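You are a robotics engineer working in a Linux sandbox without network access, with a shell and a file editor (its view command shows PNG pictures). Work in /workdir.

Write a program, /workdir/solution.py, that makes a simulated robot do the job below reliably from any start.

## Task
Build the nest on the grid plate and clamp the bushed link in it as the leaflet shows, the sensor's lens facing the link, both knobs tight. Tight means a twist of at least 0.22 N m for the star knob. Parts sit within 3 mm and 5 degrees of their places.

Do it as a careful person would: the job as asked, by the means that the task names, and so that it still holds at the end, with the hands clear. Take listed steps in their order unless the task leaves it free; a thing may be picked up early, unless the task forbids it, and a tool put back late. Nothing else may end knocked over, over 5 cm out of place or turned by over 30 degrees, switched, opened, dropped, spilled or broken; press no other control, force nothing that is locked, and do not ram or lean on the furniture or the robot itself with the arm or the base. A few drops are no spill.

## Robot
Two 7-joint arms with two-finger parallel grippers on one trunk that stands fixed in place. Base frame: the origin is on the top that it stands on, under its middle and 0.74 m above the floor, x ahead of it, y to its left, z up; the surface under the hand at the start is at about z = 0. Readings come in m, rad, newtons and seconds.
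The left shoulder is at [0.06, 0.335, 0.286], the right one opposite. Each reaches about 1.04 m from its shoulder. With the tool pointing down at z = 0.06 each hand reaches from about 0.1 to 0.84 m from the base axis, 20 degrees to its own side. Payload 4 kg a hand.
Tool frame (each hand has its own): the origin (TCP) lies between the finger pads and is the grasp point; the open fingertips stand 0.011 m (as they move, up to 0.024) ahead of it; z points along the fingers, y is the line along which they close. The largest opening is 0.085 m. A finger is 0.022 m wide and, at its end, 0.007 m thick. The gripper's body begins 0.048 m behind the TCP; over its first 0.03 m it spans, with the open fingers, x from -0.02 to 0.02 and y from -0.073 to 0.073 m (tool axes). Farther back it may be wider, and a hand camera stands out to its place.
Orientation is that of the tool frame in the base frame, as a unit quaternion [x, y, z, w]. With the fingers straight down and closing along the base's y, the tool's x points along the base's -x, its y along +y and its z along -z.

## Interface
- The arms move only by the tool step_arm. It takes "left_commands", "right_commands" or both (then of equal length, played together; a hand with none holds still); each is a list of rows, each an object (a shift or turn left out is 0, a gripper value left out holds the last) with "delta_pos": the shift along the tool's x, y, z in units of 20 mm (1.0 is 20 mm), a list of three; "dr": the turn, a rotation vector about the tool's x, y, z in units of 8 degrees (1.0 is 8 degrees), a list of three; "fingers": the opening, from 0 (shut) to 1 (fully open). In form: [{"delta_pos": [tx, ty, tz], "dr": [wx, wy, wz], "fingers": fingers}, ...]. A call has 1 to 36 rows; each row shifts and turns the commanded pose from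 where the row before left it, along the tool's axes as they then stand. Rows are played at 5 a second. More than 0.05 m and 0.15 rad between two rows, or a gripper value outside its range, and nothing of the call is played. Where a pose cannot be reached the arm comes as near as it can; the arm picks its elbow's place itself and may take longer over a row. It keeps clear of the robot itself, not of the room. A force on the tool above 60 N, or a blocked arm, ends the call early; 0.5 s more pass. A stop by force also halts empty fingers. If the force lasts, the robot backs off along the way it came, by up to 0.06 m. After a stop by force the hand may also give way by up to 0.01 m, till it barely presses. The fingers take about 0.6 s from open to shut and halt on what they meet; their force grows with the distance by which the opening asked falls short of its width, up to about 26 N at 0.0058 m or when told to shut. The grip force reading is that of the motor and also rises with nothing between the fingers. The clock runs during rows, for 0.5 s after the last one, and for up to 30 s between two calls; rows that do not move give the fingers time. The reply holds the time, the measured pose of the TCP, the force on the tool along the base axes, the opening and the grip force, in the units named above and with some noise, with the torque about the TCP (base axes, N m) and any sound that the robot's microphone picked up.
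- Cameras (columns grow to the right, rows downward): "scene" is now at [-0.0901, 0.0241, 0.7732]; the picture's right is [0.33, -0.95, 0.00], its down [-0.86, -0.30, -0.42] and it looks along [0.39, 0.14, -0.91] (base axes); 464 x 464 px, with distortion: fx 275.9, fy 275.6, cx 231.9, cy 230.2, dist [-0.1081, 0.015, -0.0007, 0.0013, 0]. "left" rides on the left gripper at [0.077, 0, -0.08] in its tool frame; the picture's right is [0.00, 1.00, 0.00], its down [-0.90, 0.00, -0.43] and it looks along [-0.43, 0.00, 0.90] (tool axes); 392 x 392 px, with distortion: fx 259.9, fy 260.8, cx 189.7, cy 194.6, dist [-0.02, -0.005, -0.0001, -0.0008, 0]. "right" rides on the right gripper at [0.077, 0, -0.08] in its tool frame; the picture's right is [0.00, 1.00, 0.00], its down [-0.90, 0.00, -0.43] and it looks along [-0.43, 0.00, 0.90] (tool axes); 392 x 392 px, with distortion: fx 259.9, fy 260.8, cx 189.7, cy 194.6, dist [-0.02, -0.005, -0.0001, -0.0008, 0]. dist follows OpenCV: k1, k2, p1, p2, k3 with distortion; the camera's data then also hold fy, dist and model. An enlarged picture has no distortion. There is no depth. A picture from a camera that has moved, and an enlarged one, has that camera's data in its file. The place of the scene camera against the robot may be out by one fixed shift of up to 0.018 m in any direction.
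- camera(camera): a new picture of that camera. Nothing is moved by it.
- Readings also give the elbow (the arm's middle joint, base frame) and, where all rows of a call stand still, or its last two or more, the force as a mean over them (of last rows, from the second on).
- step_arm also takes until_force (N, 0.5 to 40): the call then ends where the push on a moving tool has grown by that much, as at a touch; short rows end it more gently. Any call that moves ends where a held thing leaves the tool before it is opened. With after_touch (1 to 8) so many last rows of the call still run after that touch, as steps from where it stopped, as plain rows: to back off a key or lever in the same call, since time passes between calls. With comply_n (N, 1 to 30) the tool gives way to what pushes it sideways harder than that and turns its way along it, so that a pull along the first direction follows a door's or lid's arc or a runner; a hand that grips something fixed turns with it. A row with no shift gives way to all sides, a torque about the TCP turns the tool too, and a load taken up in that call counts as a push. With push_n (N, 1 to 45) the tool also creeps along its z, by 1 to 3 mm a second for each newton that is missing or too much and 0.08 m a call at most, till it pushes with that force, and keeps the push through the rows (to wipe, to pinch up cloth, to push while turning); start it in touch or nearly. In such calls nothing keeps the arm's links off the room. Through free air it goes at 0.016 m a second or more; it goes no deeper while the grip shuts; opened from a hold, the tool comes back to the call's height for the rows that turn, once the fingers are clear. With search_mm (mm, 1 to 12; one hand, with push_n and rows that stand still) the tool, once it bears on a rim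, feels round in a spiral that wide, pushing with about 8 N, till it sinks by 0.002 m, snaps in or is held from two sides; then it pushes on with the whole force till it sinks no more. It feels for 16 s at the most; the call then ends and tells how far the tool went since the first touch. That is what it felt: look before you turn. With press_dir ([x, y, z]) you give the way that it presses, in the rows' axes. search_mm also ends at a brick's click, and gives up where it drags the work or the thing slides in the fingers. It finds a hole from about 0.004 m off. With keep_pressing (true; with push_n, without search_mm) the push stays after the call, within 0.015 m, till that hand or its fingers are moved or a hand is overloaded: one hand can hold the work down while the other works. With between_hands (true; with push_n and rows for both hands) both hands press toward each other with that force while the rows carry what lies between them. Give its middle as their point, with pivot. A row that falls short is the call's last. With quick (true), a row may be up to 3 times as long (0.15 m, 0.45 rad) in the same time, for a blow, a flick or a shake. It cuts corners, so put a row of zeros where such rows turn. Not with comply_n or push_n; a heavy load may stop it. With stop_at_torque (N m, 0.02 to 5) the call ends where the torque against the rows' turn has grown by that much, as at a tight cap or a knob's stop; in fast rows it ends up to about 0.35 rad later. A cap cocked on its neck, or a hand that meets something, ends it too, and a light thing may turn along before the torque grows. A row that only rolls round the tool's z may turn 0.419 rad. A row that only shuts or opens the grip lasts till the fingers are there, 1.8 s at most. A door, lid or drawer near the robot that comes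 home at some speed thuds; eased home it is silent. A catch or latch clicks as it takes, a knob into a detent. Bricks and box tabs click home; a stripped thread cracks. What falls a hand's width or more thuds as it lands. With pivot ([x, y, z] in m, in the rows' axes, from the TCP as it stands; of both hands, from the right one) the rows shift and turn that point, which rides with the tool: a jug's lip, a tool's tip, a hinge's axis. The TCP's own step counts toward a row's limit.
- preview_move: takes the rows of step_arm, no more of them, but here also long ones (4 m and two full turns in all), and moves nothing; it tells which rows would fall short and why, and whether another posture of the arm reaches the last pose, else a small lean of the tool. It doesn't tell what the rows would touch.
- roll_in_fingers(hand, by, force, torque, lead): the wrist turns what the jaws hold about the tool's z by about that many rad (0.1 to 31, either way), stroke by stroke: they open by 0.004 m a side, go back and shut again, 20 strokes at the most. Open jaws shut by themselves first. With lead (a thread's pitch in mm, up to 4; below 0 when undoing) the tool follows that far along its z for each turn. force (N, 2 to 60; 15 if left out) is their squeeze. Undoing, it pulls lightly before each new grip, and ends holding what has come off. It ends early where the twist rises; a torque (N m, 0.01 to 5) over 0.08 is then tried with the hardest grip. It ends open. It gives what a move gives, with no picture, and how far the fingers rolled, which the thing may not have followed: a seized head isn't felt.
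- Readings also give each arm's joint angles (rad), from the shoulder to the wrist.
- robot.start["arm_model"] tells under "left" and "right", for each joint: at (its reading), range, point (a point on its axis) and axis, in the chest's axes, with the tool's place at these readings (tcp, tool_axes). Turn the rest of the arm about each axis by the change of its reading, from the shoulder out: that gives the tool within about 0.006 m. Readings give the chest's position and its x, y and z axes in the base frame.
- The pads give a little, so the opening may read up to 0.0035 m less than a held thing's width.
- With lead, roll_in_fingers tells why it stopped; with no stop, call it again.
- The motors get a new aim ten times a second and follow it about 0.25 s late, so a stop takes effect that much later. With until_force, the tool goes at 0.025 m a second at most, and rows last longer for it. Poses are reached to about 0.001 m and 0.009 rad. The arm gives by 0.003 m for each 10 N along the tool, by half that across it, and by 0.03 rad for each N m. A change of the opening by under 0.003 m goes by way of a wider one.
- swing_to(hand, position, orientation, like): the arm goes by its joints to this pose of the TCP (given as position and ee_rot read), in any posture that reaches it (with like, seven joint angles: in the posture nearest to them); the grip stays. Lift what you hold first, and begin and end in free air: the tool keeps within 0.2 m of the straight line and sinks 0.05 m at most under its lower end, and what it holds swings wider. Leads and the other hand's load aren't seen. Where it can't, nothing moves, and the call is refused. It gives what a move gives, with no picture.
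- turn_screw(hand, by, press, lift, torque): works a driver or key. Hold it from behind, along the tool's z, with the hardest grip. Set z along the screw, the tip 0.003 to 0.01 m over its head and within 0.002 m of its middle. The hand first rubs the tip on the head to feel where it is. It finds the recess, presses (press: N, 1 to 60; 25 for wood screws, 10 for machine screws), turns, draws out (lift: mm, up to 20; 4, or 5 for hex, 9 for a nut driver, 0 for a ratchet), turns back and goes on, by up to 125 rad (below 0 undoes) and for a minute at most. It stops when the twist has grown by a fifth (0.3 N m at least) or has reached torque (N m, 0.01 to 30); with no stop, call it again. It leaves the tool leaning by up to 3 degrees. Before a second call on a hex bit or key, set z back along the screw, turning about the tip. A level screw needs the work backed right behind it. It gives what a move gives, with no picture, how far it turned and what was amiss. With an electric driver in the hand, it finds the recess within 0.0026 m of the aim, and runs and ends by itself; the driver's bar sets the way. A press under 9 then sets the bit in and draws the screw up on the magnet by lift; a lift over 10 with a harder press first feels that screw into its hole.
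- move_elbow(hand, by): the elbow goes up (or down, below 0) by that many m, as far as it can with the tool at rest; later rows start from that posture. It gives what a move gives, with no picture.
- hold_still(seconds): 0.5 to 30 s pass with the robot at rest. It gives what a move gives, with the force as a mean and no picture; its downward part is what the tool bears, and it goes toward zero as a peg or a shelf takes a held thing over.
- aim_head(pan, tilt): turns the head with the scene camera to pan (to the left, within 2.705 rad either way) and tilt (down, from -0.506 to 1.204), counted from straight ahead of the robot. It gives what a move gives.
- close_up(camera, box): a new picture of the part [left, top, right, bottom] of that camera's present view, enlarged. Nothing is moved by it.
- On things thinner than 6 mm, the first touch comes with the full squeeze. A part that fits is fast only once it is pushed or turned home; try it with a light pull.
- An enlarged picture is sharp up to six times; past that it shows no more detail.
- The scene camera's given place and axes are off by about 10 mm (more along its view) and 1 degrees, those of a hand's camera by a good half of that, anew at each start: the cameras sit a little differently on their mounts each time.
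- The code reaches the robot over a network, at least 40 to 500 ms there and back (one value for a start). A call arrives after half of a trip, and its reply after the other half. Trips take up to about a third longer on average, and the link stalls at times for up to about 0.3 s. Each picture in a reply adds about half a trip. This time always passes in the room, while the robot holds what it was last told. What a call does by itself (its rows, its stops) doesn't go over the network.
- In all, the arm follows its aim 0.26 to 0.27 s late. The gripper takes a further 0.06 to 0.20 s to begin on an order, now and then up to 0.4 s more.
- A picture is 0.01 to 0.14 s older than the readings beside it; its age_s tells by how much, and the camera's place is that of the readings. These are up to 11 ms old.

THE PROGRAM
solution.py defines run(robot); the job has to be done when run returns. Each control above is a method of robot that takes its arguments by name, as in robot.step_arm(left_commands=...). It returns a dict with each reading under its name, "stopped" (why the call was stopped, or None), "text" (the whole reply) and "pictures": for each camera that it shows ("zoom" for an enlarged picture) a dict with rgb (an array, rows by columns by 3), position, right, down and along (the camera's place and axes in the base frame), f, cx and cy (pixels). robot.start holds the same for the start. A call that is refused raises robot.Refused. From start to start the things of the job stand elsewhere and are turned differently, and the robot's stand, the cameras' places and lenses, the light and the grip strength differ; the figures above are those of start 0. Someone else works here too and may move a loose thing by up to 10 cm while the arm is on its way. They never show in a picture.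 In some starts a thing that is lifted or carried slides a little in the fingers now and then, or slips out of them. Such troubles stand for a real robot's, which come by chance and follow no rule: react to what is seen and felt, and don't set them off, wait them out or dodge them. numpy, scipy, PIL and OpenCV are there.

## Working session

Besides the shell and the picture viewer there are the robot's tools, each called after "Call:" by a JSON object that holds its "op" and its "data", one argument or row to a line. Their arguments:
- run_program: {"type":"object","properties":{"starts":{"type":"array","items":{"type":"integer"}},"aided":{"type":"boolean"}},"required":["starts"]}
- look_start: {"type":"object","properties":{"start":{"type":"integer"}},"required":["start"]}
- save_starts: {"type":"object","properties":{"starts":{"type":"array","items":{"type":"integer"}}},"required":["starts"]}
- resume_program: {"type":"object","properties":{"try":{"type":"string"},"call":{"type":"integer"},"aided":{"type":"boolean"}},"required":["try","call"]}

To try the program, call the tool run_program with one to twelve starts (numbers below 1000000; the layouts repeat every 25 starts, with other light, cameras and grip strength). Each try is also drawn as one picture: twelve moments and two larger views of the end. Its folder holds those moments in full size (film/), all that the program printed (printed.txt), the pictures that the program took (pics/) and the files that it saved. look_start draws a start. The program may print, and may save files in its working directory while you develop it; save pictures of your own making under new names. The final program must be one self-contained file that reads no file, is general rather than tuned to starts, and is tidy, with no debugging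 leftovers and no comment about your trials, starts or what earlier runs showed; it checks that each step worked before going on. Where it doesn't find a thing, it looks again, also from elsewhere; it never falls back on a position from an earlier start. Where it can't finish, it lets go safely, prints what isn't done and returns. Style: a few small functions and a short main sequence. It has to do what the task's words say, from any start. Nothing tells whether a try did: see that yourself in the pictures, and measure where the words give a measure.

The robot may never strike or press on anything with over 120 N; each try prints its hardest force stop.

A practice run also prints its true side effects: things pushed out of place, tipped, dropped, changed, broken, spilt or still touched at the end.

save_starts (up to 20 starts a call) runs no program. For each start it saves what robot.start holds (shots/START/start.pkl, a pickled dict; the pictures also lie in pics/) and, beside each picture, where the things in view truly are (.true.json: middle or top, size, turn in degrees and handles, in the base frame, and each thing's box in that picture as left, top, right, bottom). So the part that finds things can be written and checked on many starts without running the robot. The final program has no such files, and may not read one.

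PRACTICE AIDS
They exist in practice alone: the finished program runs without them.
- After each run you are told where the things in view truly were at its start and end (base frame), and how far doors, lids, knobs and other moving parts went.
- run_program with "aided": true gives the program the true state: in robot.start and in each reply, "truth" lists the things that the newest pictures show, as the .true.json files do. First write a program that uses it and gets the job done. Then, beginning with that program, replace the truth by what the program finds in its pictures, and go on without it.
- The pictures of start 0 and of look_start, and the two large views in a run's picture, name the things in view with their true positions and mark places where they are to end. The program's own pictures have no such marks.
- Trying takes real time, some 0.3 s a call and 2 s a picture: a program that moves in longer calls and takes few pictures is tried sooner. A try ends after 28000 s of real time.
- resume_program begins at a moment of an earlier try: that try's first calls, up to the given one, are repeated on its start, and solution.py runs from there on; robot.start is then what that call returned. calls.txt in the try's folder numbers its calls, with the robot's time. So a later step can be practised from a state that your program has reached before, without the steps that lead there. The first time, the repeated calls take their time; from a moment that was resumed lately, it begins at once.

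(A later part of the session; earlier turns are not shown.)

```bash
cd /workdir; cat mk.sh; wc -l src/*; cat src/00_head.py src/10_shapes.py src/15_parts.py src/16_seats.py
```

```text
#!/bin/bash
cd /workdir
if [ -z "$1" ]; then cat src/[0-9]*.py > solution.py; else cat src/[0-9]*.py dev/rec.py dev/$1.py > solution.py; fi
python3 -m py_compile solution.py; date
   81 src/00_head.py
  102 src/10_shapes.py
  125 src/15_parts.py
   21 src/16_seats.py
  223 src/20_view.py
  386 src/30_arm.py
   61 src/40_cell.py
   59 src/50_room.py
  133 src/55_calib.py
  183 src/60_find.py
  154 src/65_search.py
  212 src/70_plan.py
  222 src/80_steps.py
   16 src/90_main.py
 1978 total
"""Builds the nest for link C-52 on the grid plate and clamps the bushed link in it.

The plate's holes calibrate the cameras. Every part is found by fitting the outline of its
solid model to the pictures, gripped in a pose that is checked for reach and clearance, seen
again in the fingers, felt home and then looked at in its place.
Lengths are in metres and poses are 4x4 matrices in the base frame, unless said otherwise.
"""
from collections import namedtuple
from functools import cache, cached_property, reduce

import cv2
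import numpy as np
from scipy import ndimage
from scipy.optimize import least_squares
from scipy.spatial.transform import Rotation

MM = 0.001
UP = np.array([0.0, 0.0, 1.0])


class Trouble(Exception):
    """A step did not work out."""


# ---------------------------------------------------------------- poses

def shift(x=0.0, y=0.0, z=0.0):
    pose = np.eye(4)
    pose[:3, 3] = x, y, z
    return pose


def turn(axis, degrees):
    pose = np.eye(4)
    pose[:3, :3] = Rotation.from_euler(axis, degrees, degrees=True).as_matrix()
    return pose


def nudge(twist):
    """The pose made of a shift (first three numbers) and a rotation vector (last three)."""
    pose = shift(*twist[:3])
    pose[:3, :3] = cv2.Rodrigues(np.array(twist[3:6], float))[0]
    return pose


def twist_of(pose):
    return np.r_[pose[:3, 3], Rotation.from_matrix(pose[:3, :3]).as_rotvec()]


def inverse(pose):
    return np.linalg.inv(pose)


def place(pose, points):
    return points @ pose[:3, :3].T + pose[:3, 3]


def local(pose, points):
    return (points - pose[:3, 3]) @ pose[:3, :3]


def unit(vectors):
    return vectors / (np.linalg.norm(vectors, axis=-1, keepdims=True) + 1e-12)


def ramp(values, low, high):
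    return np.clip((values - low) / (high - low), 0, 1)


def heading(pose):
    return np.degrees(np.arctan2(pose[1, 0], pose[0, 0]))


def lean(pose):
    """Degrees between the pose's z axis and the vertical."""
    return np.degrees(np.arccos(np.clip(pose[2, 2], -1, 1)))


def apart(a, b):
    return np.linalg.norm(a[:3, 3] - b[:3, 3])


# ---------------------------------------------------------------- solid models

def ring(radius, z, x=0.0, y=0.0, lobes=0.0):
    """Points and tangents round a level circle, or round a six-lobed star (in mm)."""
    a = np.linspace(0, 2 * np.pi, int(np.clip(radius * 3, 16, 60)), endpoint=False)
    curve = lambda t: np.stack([x + (radius + lobes * np.cos(6 * t)) * np.cos(t),
                                y + (radius + lobes * np.cos(6 * t)) * np.sin(t), z + 0 * t], 1)
    return np.c_[curve(a) * MM, unit(curve(a + 1e-3) - curve(a))]


def line(a, b):
    """Points and tangents along a straight edge (in mm)."""
    a, b = np.array(a, float), np.array(b, float)
    count = int(np.clip(np.linalg.norm(b - a) / 2.5, 2, 24))
    points = a + (np.arange(count)[:, None] + 0.5) / count * (b - a)
    return np.c_[points * MM, np.tile(unit(b - a), (count, 1))]


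def loop(*corners):
    return np.vstack([line(a, b) for a, b in zip(corners, corners[1:] + corners[:1])])


def box_edges(x0, x1, y0, y1, z0, z1):
    corners = (x0, y0), (x1, y0), (x1, y1), (x0, y1)
    return np.vstack([loop(*[(x, y, z) for x, y in corners]) for z in (z0, z1)]
                     + [line((x, y, z0), (x, y, z1)) for x, y in corners])


class Shape:
    """Upright cones (x, y, z0, z1, r0, r1), boxes (x0, x1, y0, y1, z0, z1) and edges, in mm."""

    def __init__(self, cones=(), boxes=(), edges=(), shank=0):
        self.shank = shank * MM
        self.cones = np.array(cones, float).reshape(-1, 6) * MM
        self.boxes = np.array(boxes, float).reshape(-1, 6) * MM
        self.edges = np.vstack(edges) if edges else np.zeros((0, 6))
        bounds = [(x - max(r), x + max(r), y - max(r), y + max(r), z0, z1)
                  for x, y, z0, z1, *r in self.cones] + list(self.boxes)
        low, high = np.min(bounds, 0)[::2], np.max(bounds, 0)[1::2]
        self.middle, self.size = (low + high) / 2, high - low
        self.radius = np.linalg.norm(self.size) / 2

    def scatter(self, count, shallowest, deepest):
        """Points spread through the shape, between two depths under its surface."""
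        points = self.middle + self.size * (np.random.default_rng(0).random((count, 3)) - 0.5)
        depths = -self.distance(points)
        return points[(depths > shallowest) & (depths < deepest)]

    @cached_property
    def core(self):
        points = self.scatter(1500, MM, np.inf)
        return points[points[:, 2] > self.shank][:40]

    def distance(self, points):
        """Signed distance from points in the shape's frame to its surface."""
        x, y, z = np.ascontiguousarray(np.moveaxis(points, -1, 0))
        nearest = np.full(x.shape, np.inf)
        sides = []
        for cx, cy, z0, z1, r0, r1 in self.cones:
            radius = r0 if r0 == r1 else np.interp(z, (z0, z1), (r0, r1))
            sides.append([np.sqrt((x - cx) ** 2 + (y - cy) ** 2) - radius, np.maximum(z0 - z, z - z1)])
        for x0, x1, y0, y1, z0, z1 in self.boxes:
            sides.append([np.maximum(x0 - x, x - x1), np.maximum(y0 - y, y - y1),
                          np.maximum(z0 - z, z - z1)])
        for gaps in sides:
            outside = np.sqrt(sum(np.maximum(gap, 0) ** 2 for gap in gaps))
            nearest = np.minimum(nearest, outside + np.minimum(reduce(np.maximum, gaps), 0))
        return nearest

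    def hides(self, points, eye, depth=0.4 * MM):
        """Which points' lines to the eye pass that deep through the shape (all in its frame)."""
        way = eye - points + 1e-9
        start = 1.5 * MM / np.linalg.norm(way, axis=1)
        hidden = np.zeros(len(points), bool)
        for box in self.boxes:
            low, high = (box[::2] + depth - points) / way, (box[1::2] - depth - points) / way
            hidden |= (np.maximum(np.minimum(low, high).max(1), start) < np.minimum(np.maximum(low, high).min(1), 1))
        for x, y, z0, z1, r0, r1 in self.cones:
            low, high = (z0 + depth - points[:, 2]) / way[:, 2], (z1 - depth - points[:, 2]) / way[:, 2]
            enter, leave = np.maximum(np.minimum(low, high), start), np.minimum(np.maximum(low, high), 1)
            dx, dy = points[:, 0] - x, points[:, 1] - y
            closest = np.clip(-(dx * way[:, 0] + dy * way[:, 1]) / (way[:, 0] ** 2 + way[:, 1] ** 2), enter, leave)
            for t in [closest] if r0 == r1 else [closest, enter, leave]:
                radius = r0 + (r1 - r0) * (points[:, 2] + t * way[:, 2] - z0) / (z1 - z0) - depth
                hidden |= (enter < leave) & ((dx + t * way[:, 0]) ** 2 + (dy + t * way[:, 1]) ** 2 < radius ** 2)
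        return hidden

    def outline(self, eye):
        """Points and tangents of the edges and rims that the eye sees."""
        edges = [self.edges]
        for x, y, z0, z1, r0, r1 in self.cones / MM:
            if z1 - z0 > 4:
                dx, dy, dz = eye / MM - (x, y, z0)
                cosine = (r0 + (r1 - r0) * dz / (z1 - z0)) / (np.hypot(dx, dy) + 1e-9)
                for side in (-1, 1) if abs(cosine) < 1 else ():
                    a = np.arctan2(dy, dx) + side * np.arccos(cosine)
                    edges.append(line(*[(x + r * np.cos(a), y + r * np.sin(a), z)
                                        for r, z in ((r0, z0), (r1, z1))]))
        edges = np.vstack(edges)
        return edges[~self.hides(edges[:, :3], eye)]


# ---------------------------------------------------------------- the kit (mm, z up from the foot)

def peg(cones, edges, boxes=()):
    """A part that stands on a shank which fits the plate's holes."""
    return Shape([(0, 0, 0, 14, 5.8, 5.8)] + cones, boxes, [ring(5.3, 0.4)] + edges, shank=14)


def link_shape():
    eyes = [ring(r, z, x) for x in (-100, 100) for r, z in ((17, 16), (7.1, 16), (17, 0))]
    arms = [line((24 * s, 14 * t, z), (84 * s, 10.8 * t, z))
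            for s in (-1, 1) for t in (-1, 1) for z in (0, 14.7)]
    tab = [line((11.7 * s, -24, z), (11.7 * s, -55, z)) for s in (-1, 1) for z in (0, 15)]
    return Shape([(0, 0, 0, 34, 24, 24), (100, 0, 0, 16, 17, 17), (-100, 0, 0, 16, 17, 17)],
                 [(-85, 85, -11, 11, 0, 15), (-11.7, 11.7, -63, 0, 0, 15)],
                 [ring(24, 34), ring(14.4, 34), ring(24, 0), line((-5, -63, 15), (5, -63, 15))]
                 + eyes + arms + tab)


def sensor_shape():
    """The lens looks along -y."""
    lens = [(5.2 * np.cos(a), -11.9, 45.6 + 5.2 * np.sin(a)) for a in np.arange(8) * np.pi / 4]
    return peg([], [box_edges(-10.6, 10.6, -10.6, 10.6, 14.5, 59.3), loop(*lens),
                    loop((-7, -10.8, 33), (7, -10.8, 33), (7, -10.8, 54), (-7, -10.8, 54)),
                    loop((-6.9, -10.5, 60.1), (6.9, -10.5, 60.1), (6.9, -4, 60.1), (-6.9, -4, 60.1))],
               [(-10.8, 10.8, -10.8, 10.8, 14.2, 59.6)])


# Points and normals on the sensor's dark window, and on the dark patch on top at that side.
SENSOR_MARKS = np.array([(x * MM, -11.1 * MM, z * MM, 0, -1, 0) for x in (-4, 0, 4) for z in (36, 43, 50)]
                        + [(x * MM, y * MM, 60.2 * MM, 0, 0, 1) for x in (-3, 0, 3) for y in (-8.2, -7.2, -6.2)])

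GRID = [(x, y) for x in (-75, -25, 25, 75) for y in (-100, -50, 0, 50, 100)]
STUDS = [(25, 50), (25, -50)]
HOLES = [spot for spot in GRID if spot not in STUDS]
BOARD_HOLES = [(x, y) for x in (-81, -27, 27, 81) for y in (-29, 29)]
PLATE_TOP = 32 * MM

SHAPES = {
    "pad": peg([(0, 0, 14, 35, 11.9, 11.9), (0, 0, 35, 38, 11.9, 8.5)], [ring(8.5, 38), ring(11.9, 14.3)]),
    "pin": peg([(0, 0, 14, 35.5, 11.9, 11.9), (0, 0, 35.5, 51.8, 6.6, 6.6), (0, 0, 51.8, 60, 6.6, 2.9)],
               [ring(11.3, 35.5), ring(11.8, 13.8), ring(2.9, 60)]),
    "post": peg([(0, 0, 14, 53.2, 10, 10), (0, 0, 53.2, 54, 10, 9.3)], [ring(9.5, 53.9), ring(9.9, 13.9)]),
    "sensor": sensor_shape(),
    "link": link_shape(),
    "bush": Shape([(0, 0, 0, 25.5, 14.1, 14.1), (0, 0, 25.5, 34.5, 17.9, 17.9)], (),
                  [ring(17.9, 33.3), ring(17.8, 25.5), ring(14.1, 1.8), ring(7.3, 35.1), ring(5.2, 35.1)]),
    "strap": Shape((), [(-11.9, 11.9, -61.3, 61.3, 0, 12)], [box_edges(-11.9, 11.9, -61.3, 61.3, 0, 12), ring(5, 12)]),
    "washer": Shape([(0, 0, 0, 6, 13, 13)], (), [ring(13, 6), ring(4.5, 6), ring(13, 0)]),
    "knob": Shape([(0, 0, 0, 9, 9, 9)] + [(0, 0, z, z + 3.25, 17.6, 17.6) for z in (9, 12.25, 15.5, 18.75)], (),
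                  [ring(16.8, 22, lobes=1.2), ring(4.3, 22), ring(17.1, 9.3, lobes=1.4), ring(9, 0), ring(4, 0)]),
    "stand": Shape([(x, 0, z, z + 2.5, r, r) for x in (-30, 30) for z, r in ((3, 7.5), (5.4, 7.5), (8, 3.3))],
                   [(-50, 50, -16, 16, 0, 3)], [loop((-50, -16, 3), (50, -16, 3), (50, 16, 3), (-50, 16, 3))]),
    "board": Shape((), [(-108, 108, -56, 56, 0, 22)],
                   [box_edges(-108, 108, -56, 56, 0, 22)] + [ring(6, 22, x, y) for x, y in BOARD_HOLES]),
    "plate": Shape([(x, y, 0, 68, 4, 4) for x, y in STUDS] + [(x, y, 0, 4, 8, 8) for x, y in STUDS],
                   [(-105, 105, -130, 130, -32, 0), (-100, 100, -150, 150, -32, -18)],
                   [ring(8.8, 0, x, y) for x, y in HOLES]
                   + [loop((-105, -130, 0), (105, -130, 0), (105, 130, 0), (-105, 130, 0))]),
    "stud": Shape([(0, 0, 0, 68, 4, 4)]),
    "leaflet": Shape((), [(-2, 2, -210, 210, 0, 305)],
                     [loop((-2, -210, 0), (-2, 210, 0), (-2, 210, 305), (-2, -210, 305))]),
    "slab": Shape((), [(0, 2000, -2000, 2000, -2000, 2000)]),
    "mast": Shape([(0, 0, 0, 140, 52, 52)], [(-60, 78, -24, 24, 70, 135)]),
    "pole": Shape([(0, 0, 0, 750, 24, 24)]),
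    "shoulder": Shape([(0, 0, 0, 335, 50, 50)]),
}
LEAFLET_LEAN = 30
LEAFLET_DEPTH = 0.2


# What is loose on the bench: how many, their paint, and the turn that leaves them as they are.
Kind = namedtuple("Kind", "count tint period")
KINDS = {"board": Kind(1, "blue", 180), "stand": Kind(1, "blue", 180), "link": Kind(1, "pale", 360),
         "strap": Kind(2, "black", 180), "bush": Kind(1, "orange", 0), "knob": Kind(2, "yellow", 60),
         "sensor": Kind(1, "yellow", 360), "pin": Kind(2, "yellow", 0), "pad": Kind(3, "black", 0),
         "washer": Kind(2, "pale", 0), "post": Kind(2, "pale", 0)}


class Thing:
    def __init__(self, kind, pose, upright=True, shape=None):
        self.kind, self.pose, self.shape = kind, pose, shape or SHAPES[kind]
        self.upright = upright      # it stands the right way up on a known level
        self.placed = False         # it sits in its seat
        self.sharpness = 0.0        # pixels per metre in the picture that gave its pose

    @property
    def middle(self):
        return place(self.pose, self.shape.middle)

    def hides(self, points, eye, depth=0.0):
        hidden, way = np.zeros(len(points), bool), eye - points
        along = np.clip(np.sum((self.middle - points) * way, 1) / np.sum(way ** 2, 1), 0, 1)
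        near = np.sum((points + along[:, None] * way - self.middle) ** 2, 1) < (self.shape.radius - depth) ** 2
        if near.any():
            hidden[near] = self.shape.hides(local(self.pose, points[near]), local(self.pose, eye), depth)
        return hidden


def squared(kind, pose):
    """The plainest form of a pose: face up if both faces are alike, y level if the part is round."""
    if kind in ("washer", "strap") and pose[2, 2] < 0:
        pose = pose @ shift(z=SHAPES[kind].size[2]) @ turn("y", 180)
    if not KINDS[kind].period and lean(pose) > 5:
        pose = pose @ turn("z", np.degrees(np.arctan2(pose[2, 1], pose[2, 0])))
    return pose


def clearance(balls, things, far=0.045):
    """The gaps (sets, things) between each set of balls (sets, n, 4: middle, radius) and each thing."""
    points, radii = balls[..., :3].reshape(-1, 3), balls[..., 3].ravel()
    lengths, gaps = np.sum(points ** 2, 1), np.full((len(things), len(points)), far)
    for gap, thing in zip(gaps, things):
        middle = thing.middle
        near = np.flatnonzero(lengths - 2 * points @ middle + middle @ middle < (thing.shape.radius + far + radii) ** 2)
        if len(near):
            gap[near] = np.minimum(thing.shape.distance(local(thing.pose, points[near])) - radii[near], far)
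    return gaps.reshape(len(things), len(balls), -1).min(-1).T


def carried(balls, poses):
    """The balls moved by each of the poses."""
    middles = balls[:, :3] @ poses[:, :3, :3].transpose(0, 2, 1) + poses[:, None, :3, 3]
    return np.concatenate([middles, np.broadcast_to(balls[:, 3:], middles.shape[:2] + (1,))], -1)



def seat(x, y, z, yaw=0):
    return shift(x * MM, y * MM, z * MM) @ turn("z", yaw)


# The leaflet's steps in their order: each part's pose on the plate, whose x points to the leaflet.
SEATS = ([("pad", seat(x, y, -14)) for x, y in ((-25, -50), (-25, 50), (-75, 0))]
         + [("pin", seat(-25, y, -14)) for y in (-100, 100)]
         + [("post", seat(75, y, -14)) for y in (-50, 50)]
         + [("sensor", seat(25, 100, -14, -90)), ("link", seat(-25, 0, 24, -90)), ("bush", seat(-25, 0, 32.5))]
         + [("strap", seat(x, y, 40, 90)) for x, y in STUDS]
         + [("washer", seat(x, y, 52)) for x, y in STUDS]
         + [("knob", seat(x, y, 58)) for x, y in STUDS])
# How far above its seat each part begins to enter it.
ENTRY = {"pad": 14 * MM, "pin": 14 * MM, "post": 14 * MM, "sensor": 14 * MM, "link": 22 * MM,
         "bush": 25.5 * MM, "strap": 28 * MM, "washer": 16 * MM, "knob": 10 * MM}
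THREAD = 7.5 * MM       # how far a knob screws down
THREAD_PITCH = 1.25     # mm
KNOB_TORQUE = 0.35      # N m
```

```bash
cd /workdir; cat src/20_view.py src/30_arm.py
```

```text
# ---------------------------------------------------------------- pictures

class View:
    """A picture with its camera; mount is the correction of the camera's given pose."""

    def __init__(self, picture, mount=None):
        self.rgb = picture["rgb"].astype(np.float32)
        self.tone = np.sqrt(self.rgb + 8)
        self.given = shift(*picture["position"])
        axes = np.stack([picture[name] for name in ("right", "down", "along")], 1)
        self.given[:3, :3] = Rotation.from_matrix(axes).as_matrix()
        self.pose = self.given if mount is None else self.given @ mount
        self.focal = np.array([picture["f"], picture.get("fy", picture["f"])])
        self.centre = np.array([picture["cx"], picture["cy"]]) - 0.5
        self.dist = np.array(picture.get("dist", np.zeros(5)), float)
        self.white = np.full(3, 170.0)      # how the plate looks to this camera
        self.hand = []                      # the fingers,
        self.limbs = np.zeros((0, 4))       # the arms
        self.things = []                    # and the things that may be in the way
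        self.maps = {}

    @property
    def eye(self):
        return self.pose[:3, 3]

    def project(self, points, pose=None):
        seen = local(self.pose if pose is None else pose, points)
        x, y = np.moveaxis(np.clip(seen[..., :2] / np.maximum(seen[..., 2:], 1e-3), -1.6, 1.6), -1, 0)
        k1, k2, p1, p2, k3 = self.dist
        r2 = x * x + y * y
        gain = 1 + r2 * (k1 + r2 * (k2 + r2 * k3))
        bent = np.stack([x * gain + 2 * p1 * x * y + p2 * (r2 + 2 * x * x),
                         y * gain + p1 * (r2 + 2 * y * y) + 2 * p2 * x * y], -1)
        return bent * self.focal + self.centre

    def scale(self, point):
        """Pixels per metre at a point."""
        return self.focal[0] / max(local(self.pose, point)[2], 0.02)

    def inside(self, pixels, margin=2):
        return (pixels.min(-1) >= margin) & (pixels.max(-1) < len(self.rgb) - 1 - margin)

    def sees(self, points, margin=0.0):
        """Which points are in the picture, with the margin between their line of sight and all else."""
        depths = np.maximum(local(self.pose, points)[:, 2], 0.02)
        seen = self.inside(self.project(points), 2 + margin * self.focal[0] / depths)
        for thing in self.hand + self.things:
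            if seen.any():
                seen[seen] = ~thing.hides(points[seen], self.eye, -margin * (thing.kind != "slab"))
        rays, balls = points[seen] - self.eye, self.limbs[:, :3] - self.eye
        lengths = np.linalg.norm(rays, axis=1, keepdims=True)
        along = rays / lengths @ balls.T
        hit = np.sum(balls ** 2, 1) - along ** 2 < (self.limbs[:, 3] + margin) ** 2
        seen[seen] = ~(hit & (along > 0) & (along < lengths)).any(1)
        return seen

    def edge_maps(self, tolerance):
        """For eight directions, how clearly an edge lies across each within the tolerance (pixels)."""
        grade = round(2 * np.log2(max(tolerance, 0.7)))
        if grade not in self.maps:
            tolerance = 2 ** (grade / 2)
            blur = max(0.25 * tolerance, 0.6)
            tone = cv2.GaussianBlur(self.tone, (0, 0), blur)
            dy, dx = np.gradient(tone, axis=(0, 1))
            xx, yy, xy = (dx * dx).sum(-1), (dy * dy).sum(-1), (dx * dy).sum(-1)
            steps = 2.5 * np.hypot(blur, 0.8) * np.sqrt(xx + yy)
            strength, angle = steps ** 2 / (steps ** 2 + (1.5 * EDGE) ** 2), 0.5 * np.arctan2(2 * xy, xx - yy)
            disc = cv2.getStructuringElement(cv2.MORPH_ELLIPSE, (2 * int(0.8 * tolerance) + 1,) * 2)
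            maps = [np.float32(strength * np.cos(angle - k * np.pi / 8) ** 8) for k in range(8)]
            self.maps[grade] = np.array([cv2.GaussianBlur(cv2.dilate(m, disc), (0, 0), 0.5 * tolerance) for m in maps])
        return self.maps[grade]

    @cached_property
    def tints(self):
        """How much each pixel looks like each paint; black and pale are judged against the ground."""
        reach = 0.045 * self.scale(self.eye + self.pose[:3, 2] * self.eye[2] / max(-self.pose[2, 2], 0.5))
        small = cv2.resize(self.rgb.astype(np.uint8), (64, 64), interpolation=cv2.INTER_AREA)
        ground = cv2.resize(cv2.medianBlur(small, 2 * int(np.clip(reach * 64 / len(self.rgb), 3, 24)) + 1), self.rgb.shape[:2])
        light = np.log((cv2.GaussianBlur(self.rgb, (0, 0), 0.8) + 6) / (self.white + 6))
        red, green, blue = np.moveaxis(light, -1, 0)
        above = np.moveaxis(light - np.log((ground + 6.0) / (self.white + 6)), -1, 0)
        orange = ramp(red - green, 0.18, 0.36) * ramp((red - green) / np.maximum(green - blue, 0.05), 0.5, 0.8)
        tints = {"orange": orange, "yellow": ramp(green - blue, 0.35, 0.6) * (1 - orange),
                 "blue": ramp(blue - red, 0.3, 0.55)}
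        plain = 1 - np.maximum.reduce(list(tints.values()))
        tints["black"] = ramp(-above[1], 0.3, 1.0) * plain
        tints["pale"] = plain * ramp(above[1], -0.7, -0.4) * np.maximum.reduce([
            ramp(above[1], 0.12, 0.3), 0.5 * ramp(-above[1], 0.15, 0.35),
            ramp(above[0] + above[2] - 2 * above[1], 0.06, 0.14)])
        return {name: tint.astype(np.float32) for name, tint in tints.items()}

    def steps_across(self, pixels, normals, reach):
        """Offsets along the normals, and how strongly the colour changes at each."""
        offsets = np.arange(-np.ceil(reach) - 1, np.ceil(reach) + 1.1, 0.5)
        lines = pixels[:, None] + offsets[:, None] * normals[:, None]
        along = normals[:, None, ::-1] * (1, -1)
        tones = sum(sample(self.tone, lines + k * along) for k in (-1.5, 0, 1.5)) / 3
        return offsets[2:-2], np.linalg.norm(tones[:, 4:] - tones[:, :-4], axis=-1)


def sample(image, pixels):
    """The image's values at pixel places of any array shape."""
    flat = pixels.reshape(-1, 2).astype(np.float32)
    padded = np.resize(flat, (len(flat) // 1024 + 1, 1024, 2))
    values = cv2.remap(image, padded, None, cv2.INTER_LINEAR, borderMode=cv2.BORDER_REPLICATE)
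    return values.reshape(-1, *image.shape[2:])[:len(flat)].reshape(pixels.shape[:-1] + image.shape[2:])


# ---------------------------------------------------------------- fitting outlines

EDGE = 0.6      # the step of tone that counts as a clear edge


def seen_outline(view, shape, pose):
    """The outline's points in the shape's frame, their pixels and their normals."""
    edges = shape.outline(local(pose, view.eye))
    edges = edges[view.sees(place(pose, edges[:, :3]))]
    pixels = view.project(place(pose, edges[:, :3]))
    along = unit(view.project(place(pose, edges[:, :3] + 1e-4 * edges[:, 3:])) - pixels)
    return edges[:, :3], pixels, along[:, ::-1] * (1, -1)


def match_edges(view, shape, pose, reach):
    """For each outline point: the point, its normal, where its edge lies along that, a weight."""
    points, pixels, normals = seen_outline(view, shape, pose)
    if not len(points):
        return points, normals, np.zeros(0), np.zeros(0)
    reach = max(reach * view.scale(place(pose, shape.middle)), 1.5)
    offsets, steps = view.steps_across(pixels, normals, reach + 1)
    left, mid, right = steps[:, :-2], steps[:, 1:-1], steps[:, 2:]
    merit = (mid >= left) * (mid > right) * mid / (mid + 2 * EDGE) * np.exp(-(offsets[1:-1] / reach) ** 2)
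    rows, best = np.arange(len(points)), merit.argmax(1)
    left, mid, right = left[rows, best], mid[rows, best], right[rows, best]
    offset = offsets[1:-1][best] + 0.25 * np.clip((right - left) / (2 * mid - left - right + 1e-6), -1, 1)
    weight = (merit[rows, best] > 0) * mid ** 2 / (mid ** 2 + EDGE ** 2)
    return points, normals, np.sum(pixels * normals, 1) + offset, weight


def adjust(shape, views, poses_of, spreads, reaches):
    """Finds the numbers for which the shape's outline lies on the edges in all the views.

    poses_of(numbers) gives the shape's pose and the cameras' poses; spreads tell how far each
    number may stray from zero. Returns the numbers and the share of the outline that is met.
    """
    spreads = np.array(spreads, float)
    scaled, free = np.zeros(len(spreads)), np.flatnonzero(spreads)
    for reach in reaches:
        pose, cameras = poses_of(scaled * spreads)
        for view, camera in zip(views, cameras):
            view.pose = camera
        matches = [match_edges(view, shape, pose, reach) for view in views]
        weights = np.concatenate([match[3] for match in matches])
        if len(weights) < 12:
            return scaled * spreads, 0.0
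        noise = np.concatenate([np.full(len(match[3]), max(0.4 * reach * view.scale(pose[:3, 3]), 0.6))
                                for view, match in zip(views, matches)])

        def misses(numbers):
            pose, cameras = poses_of(numbers * spreads)
            return np.concatenate([np.sum(view.project(place(pose, points), camera) * normals, 1) - goal
                                   for view, camera, (points, normals, goal, _) in zip(views, cameras, matches)]) / noise

        miss = misses(scaled)
        slopes = np.stack([misses(scaled + 1e-3 * np.eye(len(scaled))[i]) - miss for i in free], 1) / 1e-3
        step = np.zeros(len(free))
        for _ in range(5):
            trust = 0.25 * weights / (1 + (miss + slopes @ step) ** 2)
            step = -np.linalg.solve(slopes.T @ (slopes * trust[:, None]) + np.eye(len(free)),
                                    slopes.T @ (trust * miss) + scaled[free])
        scaled[free] += step
    return scaled * spreads, float(np.mean(weights * np.exp(-(miss + slopes @ step) ** 2 / 4)))


COARSE = np.array([4, 3, 2, 1.4, 1, 0.7, 0.5, 0.5]) * MM
WIDE, FINE = np.r_[7 * MM, 5.5 * MM, COARSE], COARSE[3:]


def fit(shape, pose, views, spreads, reaches=COARSE, axes=None):
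    """Fits a pose. Spreads (m, rad) hold along the base's or the given axes, about the middle."""
    pivot = shift(*place(pose, shape.middle))
    if axes is not None:
        pivot[:3, :3] = axes[:3, :3]
    rest, cameras = inverse(pivot) @ pose, [view.pose for view in views]
    moved = lambda numbers: pivot @ nudge(numbers) @ rest
    numbers, share = adjust(shape, views, lambda numbers: (moved(numbers), cameras), spreads, reaches)
    return moved(numbers), share


def scan(shape, poses, views, slides, step, tint=None):
    """Tries each pose at each slide. Returns the merit and best place of each, the best first."""
    middle = place(poses[0], shape.middle)
    moves = [np.round(view.project(middle + slides) - view.project(middle)).astype(int) for view in views]
    maps = [view.edge_maps(0.7 * step * view.scale(middle)) for view in views]
    rim = max(np.abs(move).max() for move in moves) + 1
    maps = [np.pad(np.concatenate([edges, [view.tints[tint] if tint else 0 * edges[0]]]), ((0, 0), (rim, rim), (rim, rim)))
            for view, edges in zip(views, maps)]
    found = []
    for pose in poses:
        merit, total = np.zeros(len(slides)), 5
        for view, layers, move in zip(views, maps, moves):
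            _, pixels, normals = seen_outline(view, shape, pose)
            keep = slice(None, None, len(pixels) // 64 + 1)
            pixels, core = pixels[keep], view.project(place(pose, shape.core[:20]))
            layer = np.round(np.arctan2(*normals[keep].T[::-1]) * 8 / np.pi).astype(int) % 8
            u, v = np.clip(np.vstack([pixels, core]).round().astype(int), 0, len(view.rgb) - 1).T + rim
            spots = np.ravel_multi_index((np.r_[layer, np.full(len(core), 8)], v, u), layers.shape)
            weights = np.r_[np.ones(len(pixels)), np.full(len(core), 0.4 * len(pixels) / len(core))].astype(np.float32)
            merit += weights @ layers.ravel()[spots[:, None] + move @ (1, layers.shape[2])]
            total += len(pixels)
        found.append((merit.max() / total, shift(*slides[merit.argmax()]) @ pose))
    return sorted(found, key=lambda pair: -pair[0])


def lattice(half, step, rise=0.0):
    """Shifts in all directions on the level, and up to the rise."""
    ticks = step * np.arange(-round(half / step), round(half / step) + 1)
    return np.stack(np.meshgrid(ticks, ticks, np.arange(0, rise + 1e-9, step), indexing="ij"), -1).reshape(-1, 3)


def level(spread, yaw_spread):
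    """Spreads for a thing that stands on a known level."""
    return [spread, spread, 0, 0, 0, yaw_spread]

# ---------------------------------------------------------------- the gripper's bulk

FULL_OPENING = 85 * MM
DOWN = turn("y", 180)
CAMERA = shift(0.077, 0, -0.08) @ turn("y", -25.46) @ turn("z", 90)


def tip_ahead(opening):
    """How far the fingertips stand ahead of the TCP."""
    return np.sqrt(0.0575 ** 2 - (opening / 2 - 0.0055) ** 2) - 0.0328


def gripper_balls(opening):
    """Balls in the tool frame that cover the fingers, the linkage, the camera and the wrist."""
    face, tip = opening / 2 / MM, tip_ahead(opening) / MM
    skin = [(0, 0), (4, 0), (7.5, 0), (7.5, 4), (14, 7), (14, 14), (14, 22), (14, 30), (14, 38),
            (0, 6), (0, 14), (0, 25), (0, 38), (7, 12), (7, 25)]
    half = [(x, face + y, tip - z, 0) for y, z in skin for x in (-11, -5.5, 0, 5.5, 11)]
    for t in np.linspace(0, 1, 5):
        half += [(x, (face + 9) * (1 - t) + 13 * t, (tip - 44) * (1 - t) - 77 * t, 8) for x in (-13, 0, 13)]
        half += [(x, (face + 26) * (1 - t) + 64 * t, (tip - 51) * (1 - t) - 80 * t, 9) for x in (-6, 6)]
    half += [(0, face + 18, tip - 46, 9), (0, 14, -67, 21), (0, 26, -88, 23), (62, 30, -160, 28)]
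    body = [(82, 0, -97, 27), (55, 0, -110, 20), (-38, 0, -95, 25), (-38, 0, -115, 25), (62, 0, -160, 28)]
    body += [(0, 0, z, 43) for z in (-125, -155)] + [(0, 0, z, 52) for z in (-195, -235, -275, -310)]
    return np.array(half + [(x, -y, z, r) for x, y, z, r in half] + body) * MM


def fingers(tool, opening):
    """What hides things from the hand's own camera."""
    face, tip = opening / 2 / MM, tip_ahead(opening) / MM
    half = [(-12, 12, face - 0.3, face + 9, tip - 38, tip + 2), (-10, 10, face + 6, face + 16, tip - 40, tip - 4),
            (-21, 21, face + 2, face + 19, tip - 75, tip - 37), (-13, 13, face + 9, 77, -90, tip - 41)]
    boxes = half + [(a, b, -d, -c, e, f) for a, b, c, d, e, f in half] + [(-21, 21, -43, 43, -100, -47)]
    return Thing("fingers", tool, shape=Shape((), boxes))


def load_balls(thing, grip):
    """A held thing's bulk in the tool frame, given its pose in that frame."""
    points = place(grip, thing.shape.edges[::3, :3])
    return np.c_[points, np.zeros(len(points))]


# ---------------------------------------------------------------- an arm's geometry

class Linkage:
    """Forward and inverse kinematics of one arm, for many postures at once."""

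    def __init__(self, start, side):
        model = start["arm_model"][side]
        chest = shift(*start["chest position"])
        chest[:3, :3] = np.array(start["chest axes"]).T
        self.points = place(chest, np.array(model["point"]))
        self.axes = unit(np.array(model["axis"]) @ chest[:3, :3].T)
        self.rest = np.array(model["at"])
< truncated lines 279-309 >
...goals), 7)).copy()
        for round_ in range(16):
            poses, points, axes = self.chain(joints)
            left = goals[:, :3, :3] @ poses[:, :3, :3].transpose(0, 2, 1)
            twist = (left - left.transpose(0, 2, 1))[:, (2, 0, 1), (1, 2, 0)]
            twist /= np.sqrt(np.maximum(1 + np.trace(left, axis1=1, axis2=2), 1e-6))[:, None]
            miss = np.hstack([goals[:, :3, 3] - poses[:, :3, 3], 0.3 * twist])
            slopes = np.concatenate([np.cross(axes, poses[:, None, :3, 3] - points), 0.3 * axes], -1)
            relax = -joints * (0, 0, 0.4, 0, 0.15, 0, 0) * (near is None and round_ < 11)
            rest = miss - np.einsum("kji,kj->ki", slopes, relax)
            pull = np.linalg.solve(slopes.transpose(0, 2, 1) @ slopes + 4e-4 * np.eye(6), rest[..., None])
            step = (slopes @ pull)[..., 0] + relax
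            joints = joints + step / np.maximum(np.abs(step).max(1, keepdims=True) / 0.4, 1)
            joints[:, :6] = np.clip(joints[:, :6], self.low[:6], self.high[:6])
            if np.abs(step).max() < 1e-3:
                break
        if near is None:
            joints[:, 6] = (joints[:, 6] + np.pi) % (2 * np.pi) - np.pi
        return joints, (np.linalg.norm(miss, axis=1) < 1.5 * MM) & (np.abs(joints[:, 6]) < 2.85)

    def limb_balls(self, joints):
        """Balls along the upper arm and the forearm."""
        points = self.chain(joints)[1]
        t = np.linspace(0, 1, 8)[:, None]
        middles = np.concatenate([points[:, i, None] * (1 - t) + points[:, i + 2, None] * t for i in (1, 3)], 1)
        return np.concatenate([middles, np.full(middles.shape[:2] + (1,), 0.058)], -1)


def strain(joints):
    """How awkward postures are: near a joint's end, near a straight joint, or twisted."""
    over = lambda values, limit, width: np.maximum(values - limit, 0) / width
    return (over(np.abs(joints[:, 6]), 1.9, 0.5) ** 2 + over(joints[:, 3], 2.3, 0.12) ** 2
            + over(-joints[:, 3], -0.8, 0.3) ** 2 + over(-joints[:, 5], -0.5, 0.2) ** 2
            + over(joints[:, 5], 1.8, 0.12) ** 2 + over(np.abs(joints[:, 4]), 0.8, 0.5) ** 2
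            + over(np.abs(joints[:, 0]), 2.5, 0.3) ** 2)


def between(a, b, count):
    """Poses on the straight way from a to b, b included."""
    spin = twist_of(inverse(a) @ b)[3:]
    poses = np.array([a @ nudge([0, 0, 0, *(spin * t)]) for t in np.arange(1, count + 1) / count])
    poses[:, :3, 3] = np.linspace(a[:3, 3], b[:3, 3], count + 1)[1:]
    return poses


# ---------------------------------------------------------------- finding a way

HOVER = 0.05        # how far above its goal the hand stops to look
CRUISE = 0.085      # the height above which the hand and its load travel
LEVERS = np.array([0.7, 0.7, 0.5, 0.55, 0.3, 0.35, 0.15])      # how far each joint moves the hand per radian


class Way:
    """The search for joint moves between two postures that keep a margin from everything."""

    def __init__(self, arm, ends, margin):
        self.arm, self.ends, self.margin = arm, ends, margin
        self.tools, self.end_gaps = arm.linkage.chain(ends)[0], self.gaps(ends)

    def lowest(self, tools):
        return (carried(self.arm.balls(), tools) @ (0, 0, 1, -1)).min(1)

    def gaps(self, joints):
        """The arm's gaps, and one more that keeps it high."""
        return np.c_[self.arm.gaps(joints), 0.025 + 0.4 * (self.lowest(self.arm.linkage.chain(joints)[0]) - CRUISE)]

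    def advance(self, a, b):
        """The last clear posture on the move from a to b. Near a cramped end less room will do."""
        count = int(np.linalg.norm((b - a) * LEVERS) / min(0.02, 1.5 * self.margin)) + 2
        postures = np.linspace(a, b, count)
        for first in range(1, count, 12):
            chunk = postures[first:first + 12]
            away = np.linalg.norm(self.arm.linkage.chain(chunk)[0][:, None, :3, 3] - self.tools[:, :3, 3], axis=-1)
            wanted = np.minimum(self.end_gaps - 2 * MM + 10 * self.margin * away[..., None], self.margin).min(1)
            blocked = (self.gaps(chunk) < wanted).any(1)
            if blocked.any():
                return postures[first + blocked.argmax() - 1]
        return b

    def clear(self, stops):
        return all(self.advance(a, b) is b for a, b in zip(stops, stops[1:]))

    def plain(self):
        """The direct move, or one that rises, crosses and comes down."""
        options = [list(self.ends)]
        for height in CRUISE + np.array([0.01, 0.04, 0.09, 0.16]):
            lifted = [shift(z=max(height - low, 0)) @ tool for tool, low in zip(self.tools, self.lowest(self.tools))]
            options.append([self.ends[0], *self.arm.linkage.solve(lifted, self.ends)[0], self.ends[1]])
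        return next(filter(self.clear, options), None)

    def grow(self, tree, target):
        """Extends the nearest of the tree's paths toward a posture."""
        path = min(tree, key=lambda path: np.linalg.norm((path[-1] - target) * LEVERS))
        reached = self.advance(path[-1], target)
        if reached is target or np.abs(reached - path[-1]).max() > 0.01:
            path = path + [reached]
            tree.append(path)
        return path

    def winding(self):
        """A way found by growing a tree of random moves from each end until the two meet."""
        trees, linkage, chance = [[[end]] for end in self.ends], self.arm.linkage, self.arm.cell.chance
        for count in range(300):
            share = chance.uniform(0, 1, 7)
            spread = chance.uniform(0.1, 0.8) * np.array([1, 0.8, 1, 0.8, 1, 1, 2.5])
            target = self.ends[0] * share + self.ends[1] * (1 - share) + chance.normal(0, spread)
            path = self.grow(trees[count % 2], np.clip(target, linkage.low + 0.03, linkage.high - 0.03))
            back = self.grow(trees[1 - count % 2], path[-1])
            if back[-1] is path[-1]:
                return (path + back[-2::-1])[::-1 if count % 2 else 1]
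        return None

    def shortened(self, stops):
        """The way without the stops that can be left out."""
        if len(stops) <= 2:
            return stops
        last = next((i for i in range(len(stops) - 1, 1, -1) if self.clear([stops[0], stops[i]])), 1)
        return stops[:1] + self.shortened(stops[last:])


def find_way(arm, joints):
    """The postures by which the arm gets to this one, with as much room as can be had; or None."""
    wide, narrow, tight = (Way(arm, np.array([arm.joints, joints]), margin * MM) for margin in (25, 13, 6))
    for way, method in ((wide, Way.plain), (narrow, Way.plain), (narrow, Way.winding), (tight, Way.winding)):
        if stops := method(way):
            return way.shortened(stops)
    return None


# ---------------------------------------------------------------- an arm's moves and looks

class Arm:
    def __init__(self, cell, side):
        self.cell, self.side = cell, side
        self.linkage = Linkage(cell.robot.start, side)
        self.mount, self.white = np.eye(4), np.full(3, 170.0)
        self.load = None            # the held thing,
        self.grip = None            # its pose in the tool frame
        self.hold = None            # and the way it was taken
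        self.aim = self.pose        # the commanded pose, from which rows count
        self.rest = self.joints     # its posture while the other arm works
        self.parked = False
        self.failures = []          # tool poses at which something did not work

    def reading(self, name):
        return np.array(self.cell.readings[f"{self.side}_{name}"])

    @property
    def pose(self):
        pose = shift(*self.reading("position"))
        pose[:3, :3] = Rotation.from_quat(self.reading("ee_rot")).as_matrix()
        return pose

    @property
    def joints(self):
        return self.reading("joint angles")

    @property
    def opening(self):
        return float(np.clip(self.reading("opening"), 0, FULL_OPENING))

    @property
    def other(self):
        return next(arm for arm in self.cell.arms if arm is not self)

    def balls(self):
        balls = gripper_balls(self.opening)
        return balls if self.load is None else np.vstack([balls, load_balls(self.load, self.grip)])

    def bulk(self, joints, balls=None):
        """Balls that cover the arm, its hand and its load in each of the postures."""
        hand = carried(self.balls() if balls is None else balls, self.linkage.chain(joints)[0])
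        return np.concatenate([self.linkage.limb_balls(joints), hand], 1)

    def limbs(self):
        """The large balls of the arm as it stands."""
        balls = self.bulk(self.joints[None])[0]
        return balls[balls[:, 3] > 7 * MM] + (0, 0, 0, 5 * MM)

    def gaps(self, joints, balls=None, but=None):
        """The gaps (postures, things) that the arm keeps from the things, itself and the other arm."""
        bulk = self.bulk(joints, balls)
        gaps = [clearance(bulk[:, 3:], [thing for thing in self.cell.obstacles() if thing not in (self.load, but)])]
        other = self.other.bulk(self.other.rest[None])
        large = bulk[:, bulk[0, :, 3] > 20 * MM]
        for a, b in ((bulk[:, :5], large[:, 16:]), (other[:, other[0, :, 3] > 20 * MM] + (0, 0, 0, 0.02), large)):
            spans = np.sqrt(sum((a[:, :, None, i] - b[:, None, :, i]) ** 2 for i in range(3)))
            gaps.append((spans - a[:, :, None, 3] - b[:, None, :, 3]).min((1, 2))[:, None])
        return np.hstack(gaps)

    def command(self, name, **arguments):
        """Any control but plain rows; after it, rows count from where the tool is."""
        stopped = self.cell.call(name, hand=self.side, **arguments)["stopped"]
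        self.aim, self.parked = self.pose, False
        self.feel_load(stopped)
        return stopped

    def feel_load(self, stopped):
        if self.load is not None and (self.opening < 2 * MM or "left the tool" in str(stopped)):
            part, self.load = self.load, None
            part.pose = self.pose @ self.grip
            self.cell.lose(part)
            raise Trouble(f"the {part.kind} slipped out of the fingers")

    def play(self, poses, opening=None, rests=0, **options):
        """Leads the tool through the poses, a row each. Returns why it stopped early, if it did."""
        poses = list(poses)
        poses += [poses[-1] if poses else self.aim] * rests
        self.parked, stopped = False, None
        for first in range(0, len(poses), 36):
            chunk = poses[first:first + 36]
            steps = [twist_of(inverse(a) @ b) for a, b in zip([self.aim] + chunk, chunk)]
            rows = [{"delta_pos": (step[:3] / 0.02).round(6).tolist(),
                     "dr": (step[3:] / np.radians(8)).round(6).tolist()} for step in steps]
            if opening is not None and first == 0:
                rows[0]["fingers"] = float(np.clip(opening / FULL_OPENING, 0, 1))
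            stopped = self.cell.call("step_arm", **{f"{self.side}_commands": rows}, **options)["stopped"]
            astray = stopped or "push_n" in options or self.off(chunk[-1]) > 4 * MM
            self.aim = self.pose if astray else chunk[-1] @ nudge(0.25 * twist_of(inverse(chunk[-1]) @ self.pose))
            self.feel_load(stopped)
            if stopped:
                break
        return stopped

    def glide(self, goal, step=0.02, **options):
        """Moves on a straight line and comes to rest."""
        way = twist_of(inverse(self.aim) @ goal)
        count = int(max(np.linalg.norm(way[:3]) / step, np.linalg.norm(way[3:]) / 0.06)) + 1
        return self.play(between(self.aim, goal, count), rests=2, **options)

    def off(self, goal):
        """How far the tool is from a pose, with its turn counted at a finger's length."""
        miss = twist_of(inverse(self.pose) @ goal)
        return max(np.linalg.norm(miss[:3]), 0.07 * np.linalg.norm(miss[3:]))

    def swing(self, joints, tool=None):
        """Moves the joints straight to a posture. Returns why it stopped early, if it did."""
        count = int(np.abs(joints - self.joints)[:6].max()) + 1
        postures = np.linspace(self.joints, joints, count + 1)[1:]
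        tools = self.linkage.chain(postures)[0]
        tools[-1] = tools[-1] if tool is None else tool
        for posture, tool in zip(postures, tools):
            stopped = self.command("swing_to", position=tool[:3, 3].tolist(), like=posture.tolist(),
                                   orientation=Rotation.from_matrix(tool[:3, :3]).as_quat().tolist())
            if stopped:
                return stopped
        return None

    def follow(self, stops, goal=None):
        """Swings from stop to stop; if the arm meets something, it goes back to the last one."""
        for last, stop in zip(stops, stops[1:]):
            if stopped := self.swing(stop, goal if stop is stops[-1] else None):
                self.swing(last)
                raise Trouble(f"the {self.side} arm was held up: {stopped}")

    def travel(self, goal, joints=None):
        """Goes to a pose by a free way and comes to rest there."""
        stops = find_way(self, self.linkage.solve(goal)[0][0] if joints is None else joints)
        try:
            if stops is None:
                raise Trouble(f"the {self.side} arm found no way to {np.round(goal[:3, 3], 3)}")
            self.follow(stops, goal)
        except Trouble:
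            self.failures.append(goal)
            raise

    def set_fingers(self, opening):
        self.play([], opening, rests=1)

    def withdraw(self, opening):
        """Opens the fingers and rises straight up."""
        self.set_fingers(opening)
        self.glide(shift(z=HOVER) @ self.aim, 0.01)

    def park(self):
        """Draws the arm back to its own side, clear of the work."""
        if self.parked:
            return
        side = np.sign(self.linkage.points[0, 1])
        postures = np.array([[self.linkage.axes[0, 2] * side * np.radians(azimuth), 0.1, 0, 2.05, 0, 1.0, 0]
                             for azimuth in (80, 100, 60, 120, 40, 20, 0, -20, -40, -55, -70)])
        for joints in postures[self.gaps(postures).min(1) > 0.03]:
            if stops := find_way(self, joints):
                self.follow(stops)
                self.rest, self.parked = self.joints, True
                return
        raise Trouble(f"the {self.side} arm has no place to wait")

    def look(self, at=None, reach=None):
        """A picture from the hand's camera, enlarged to the given reach round a point."""
        lens = View(self.cell.robot.start["pictures"][self.side])
        lens.pose = self.pose @ CAMERA @ self.mount
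        view = View(self.cell.picture(self.side, lens, at, reach))
        view.tool = view.given @ inverse(CAMERA)
        view.tool[:3, 3] = self.reading("position")
        view.given = view.tool @ CAMERA
        view.pose = view.given @ self.mount
        view.white, view.hand = self.white, [fingers(view.tool, self.opening)]
        view.limbs = np.vstack([self.linkage.limb_balls(self.joints[None])[0, :12], self.other.limbs()])
        return view
```

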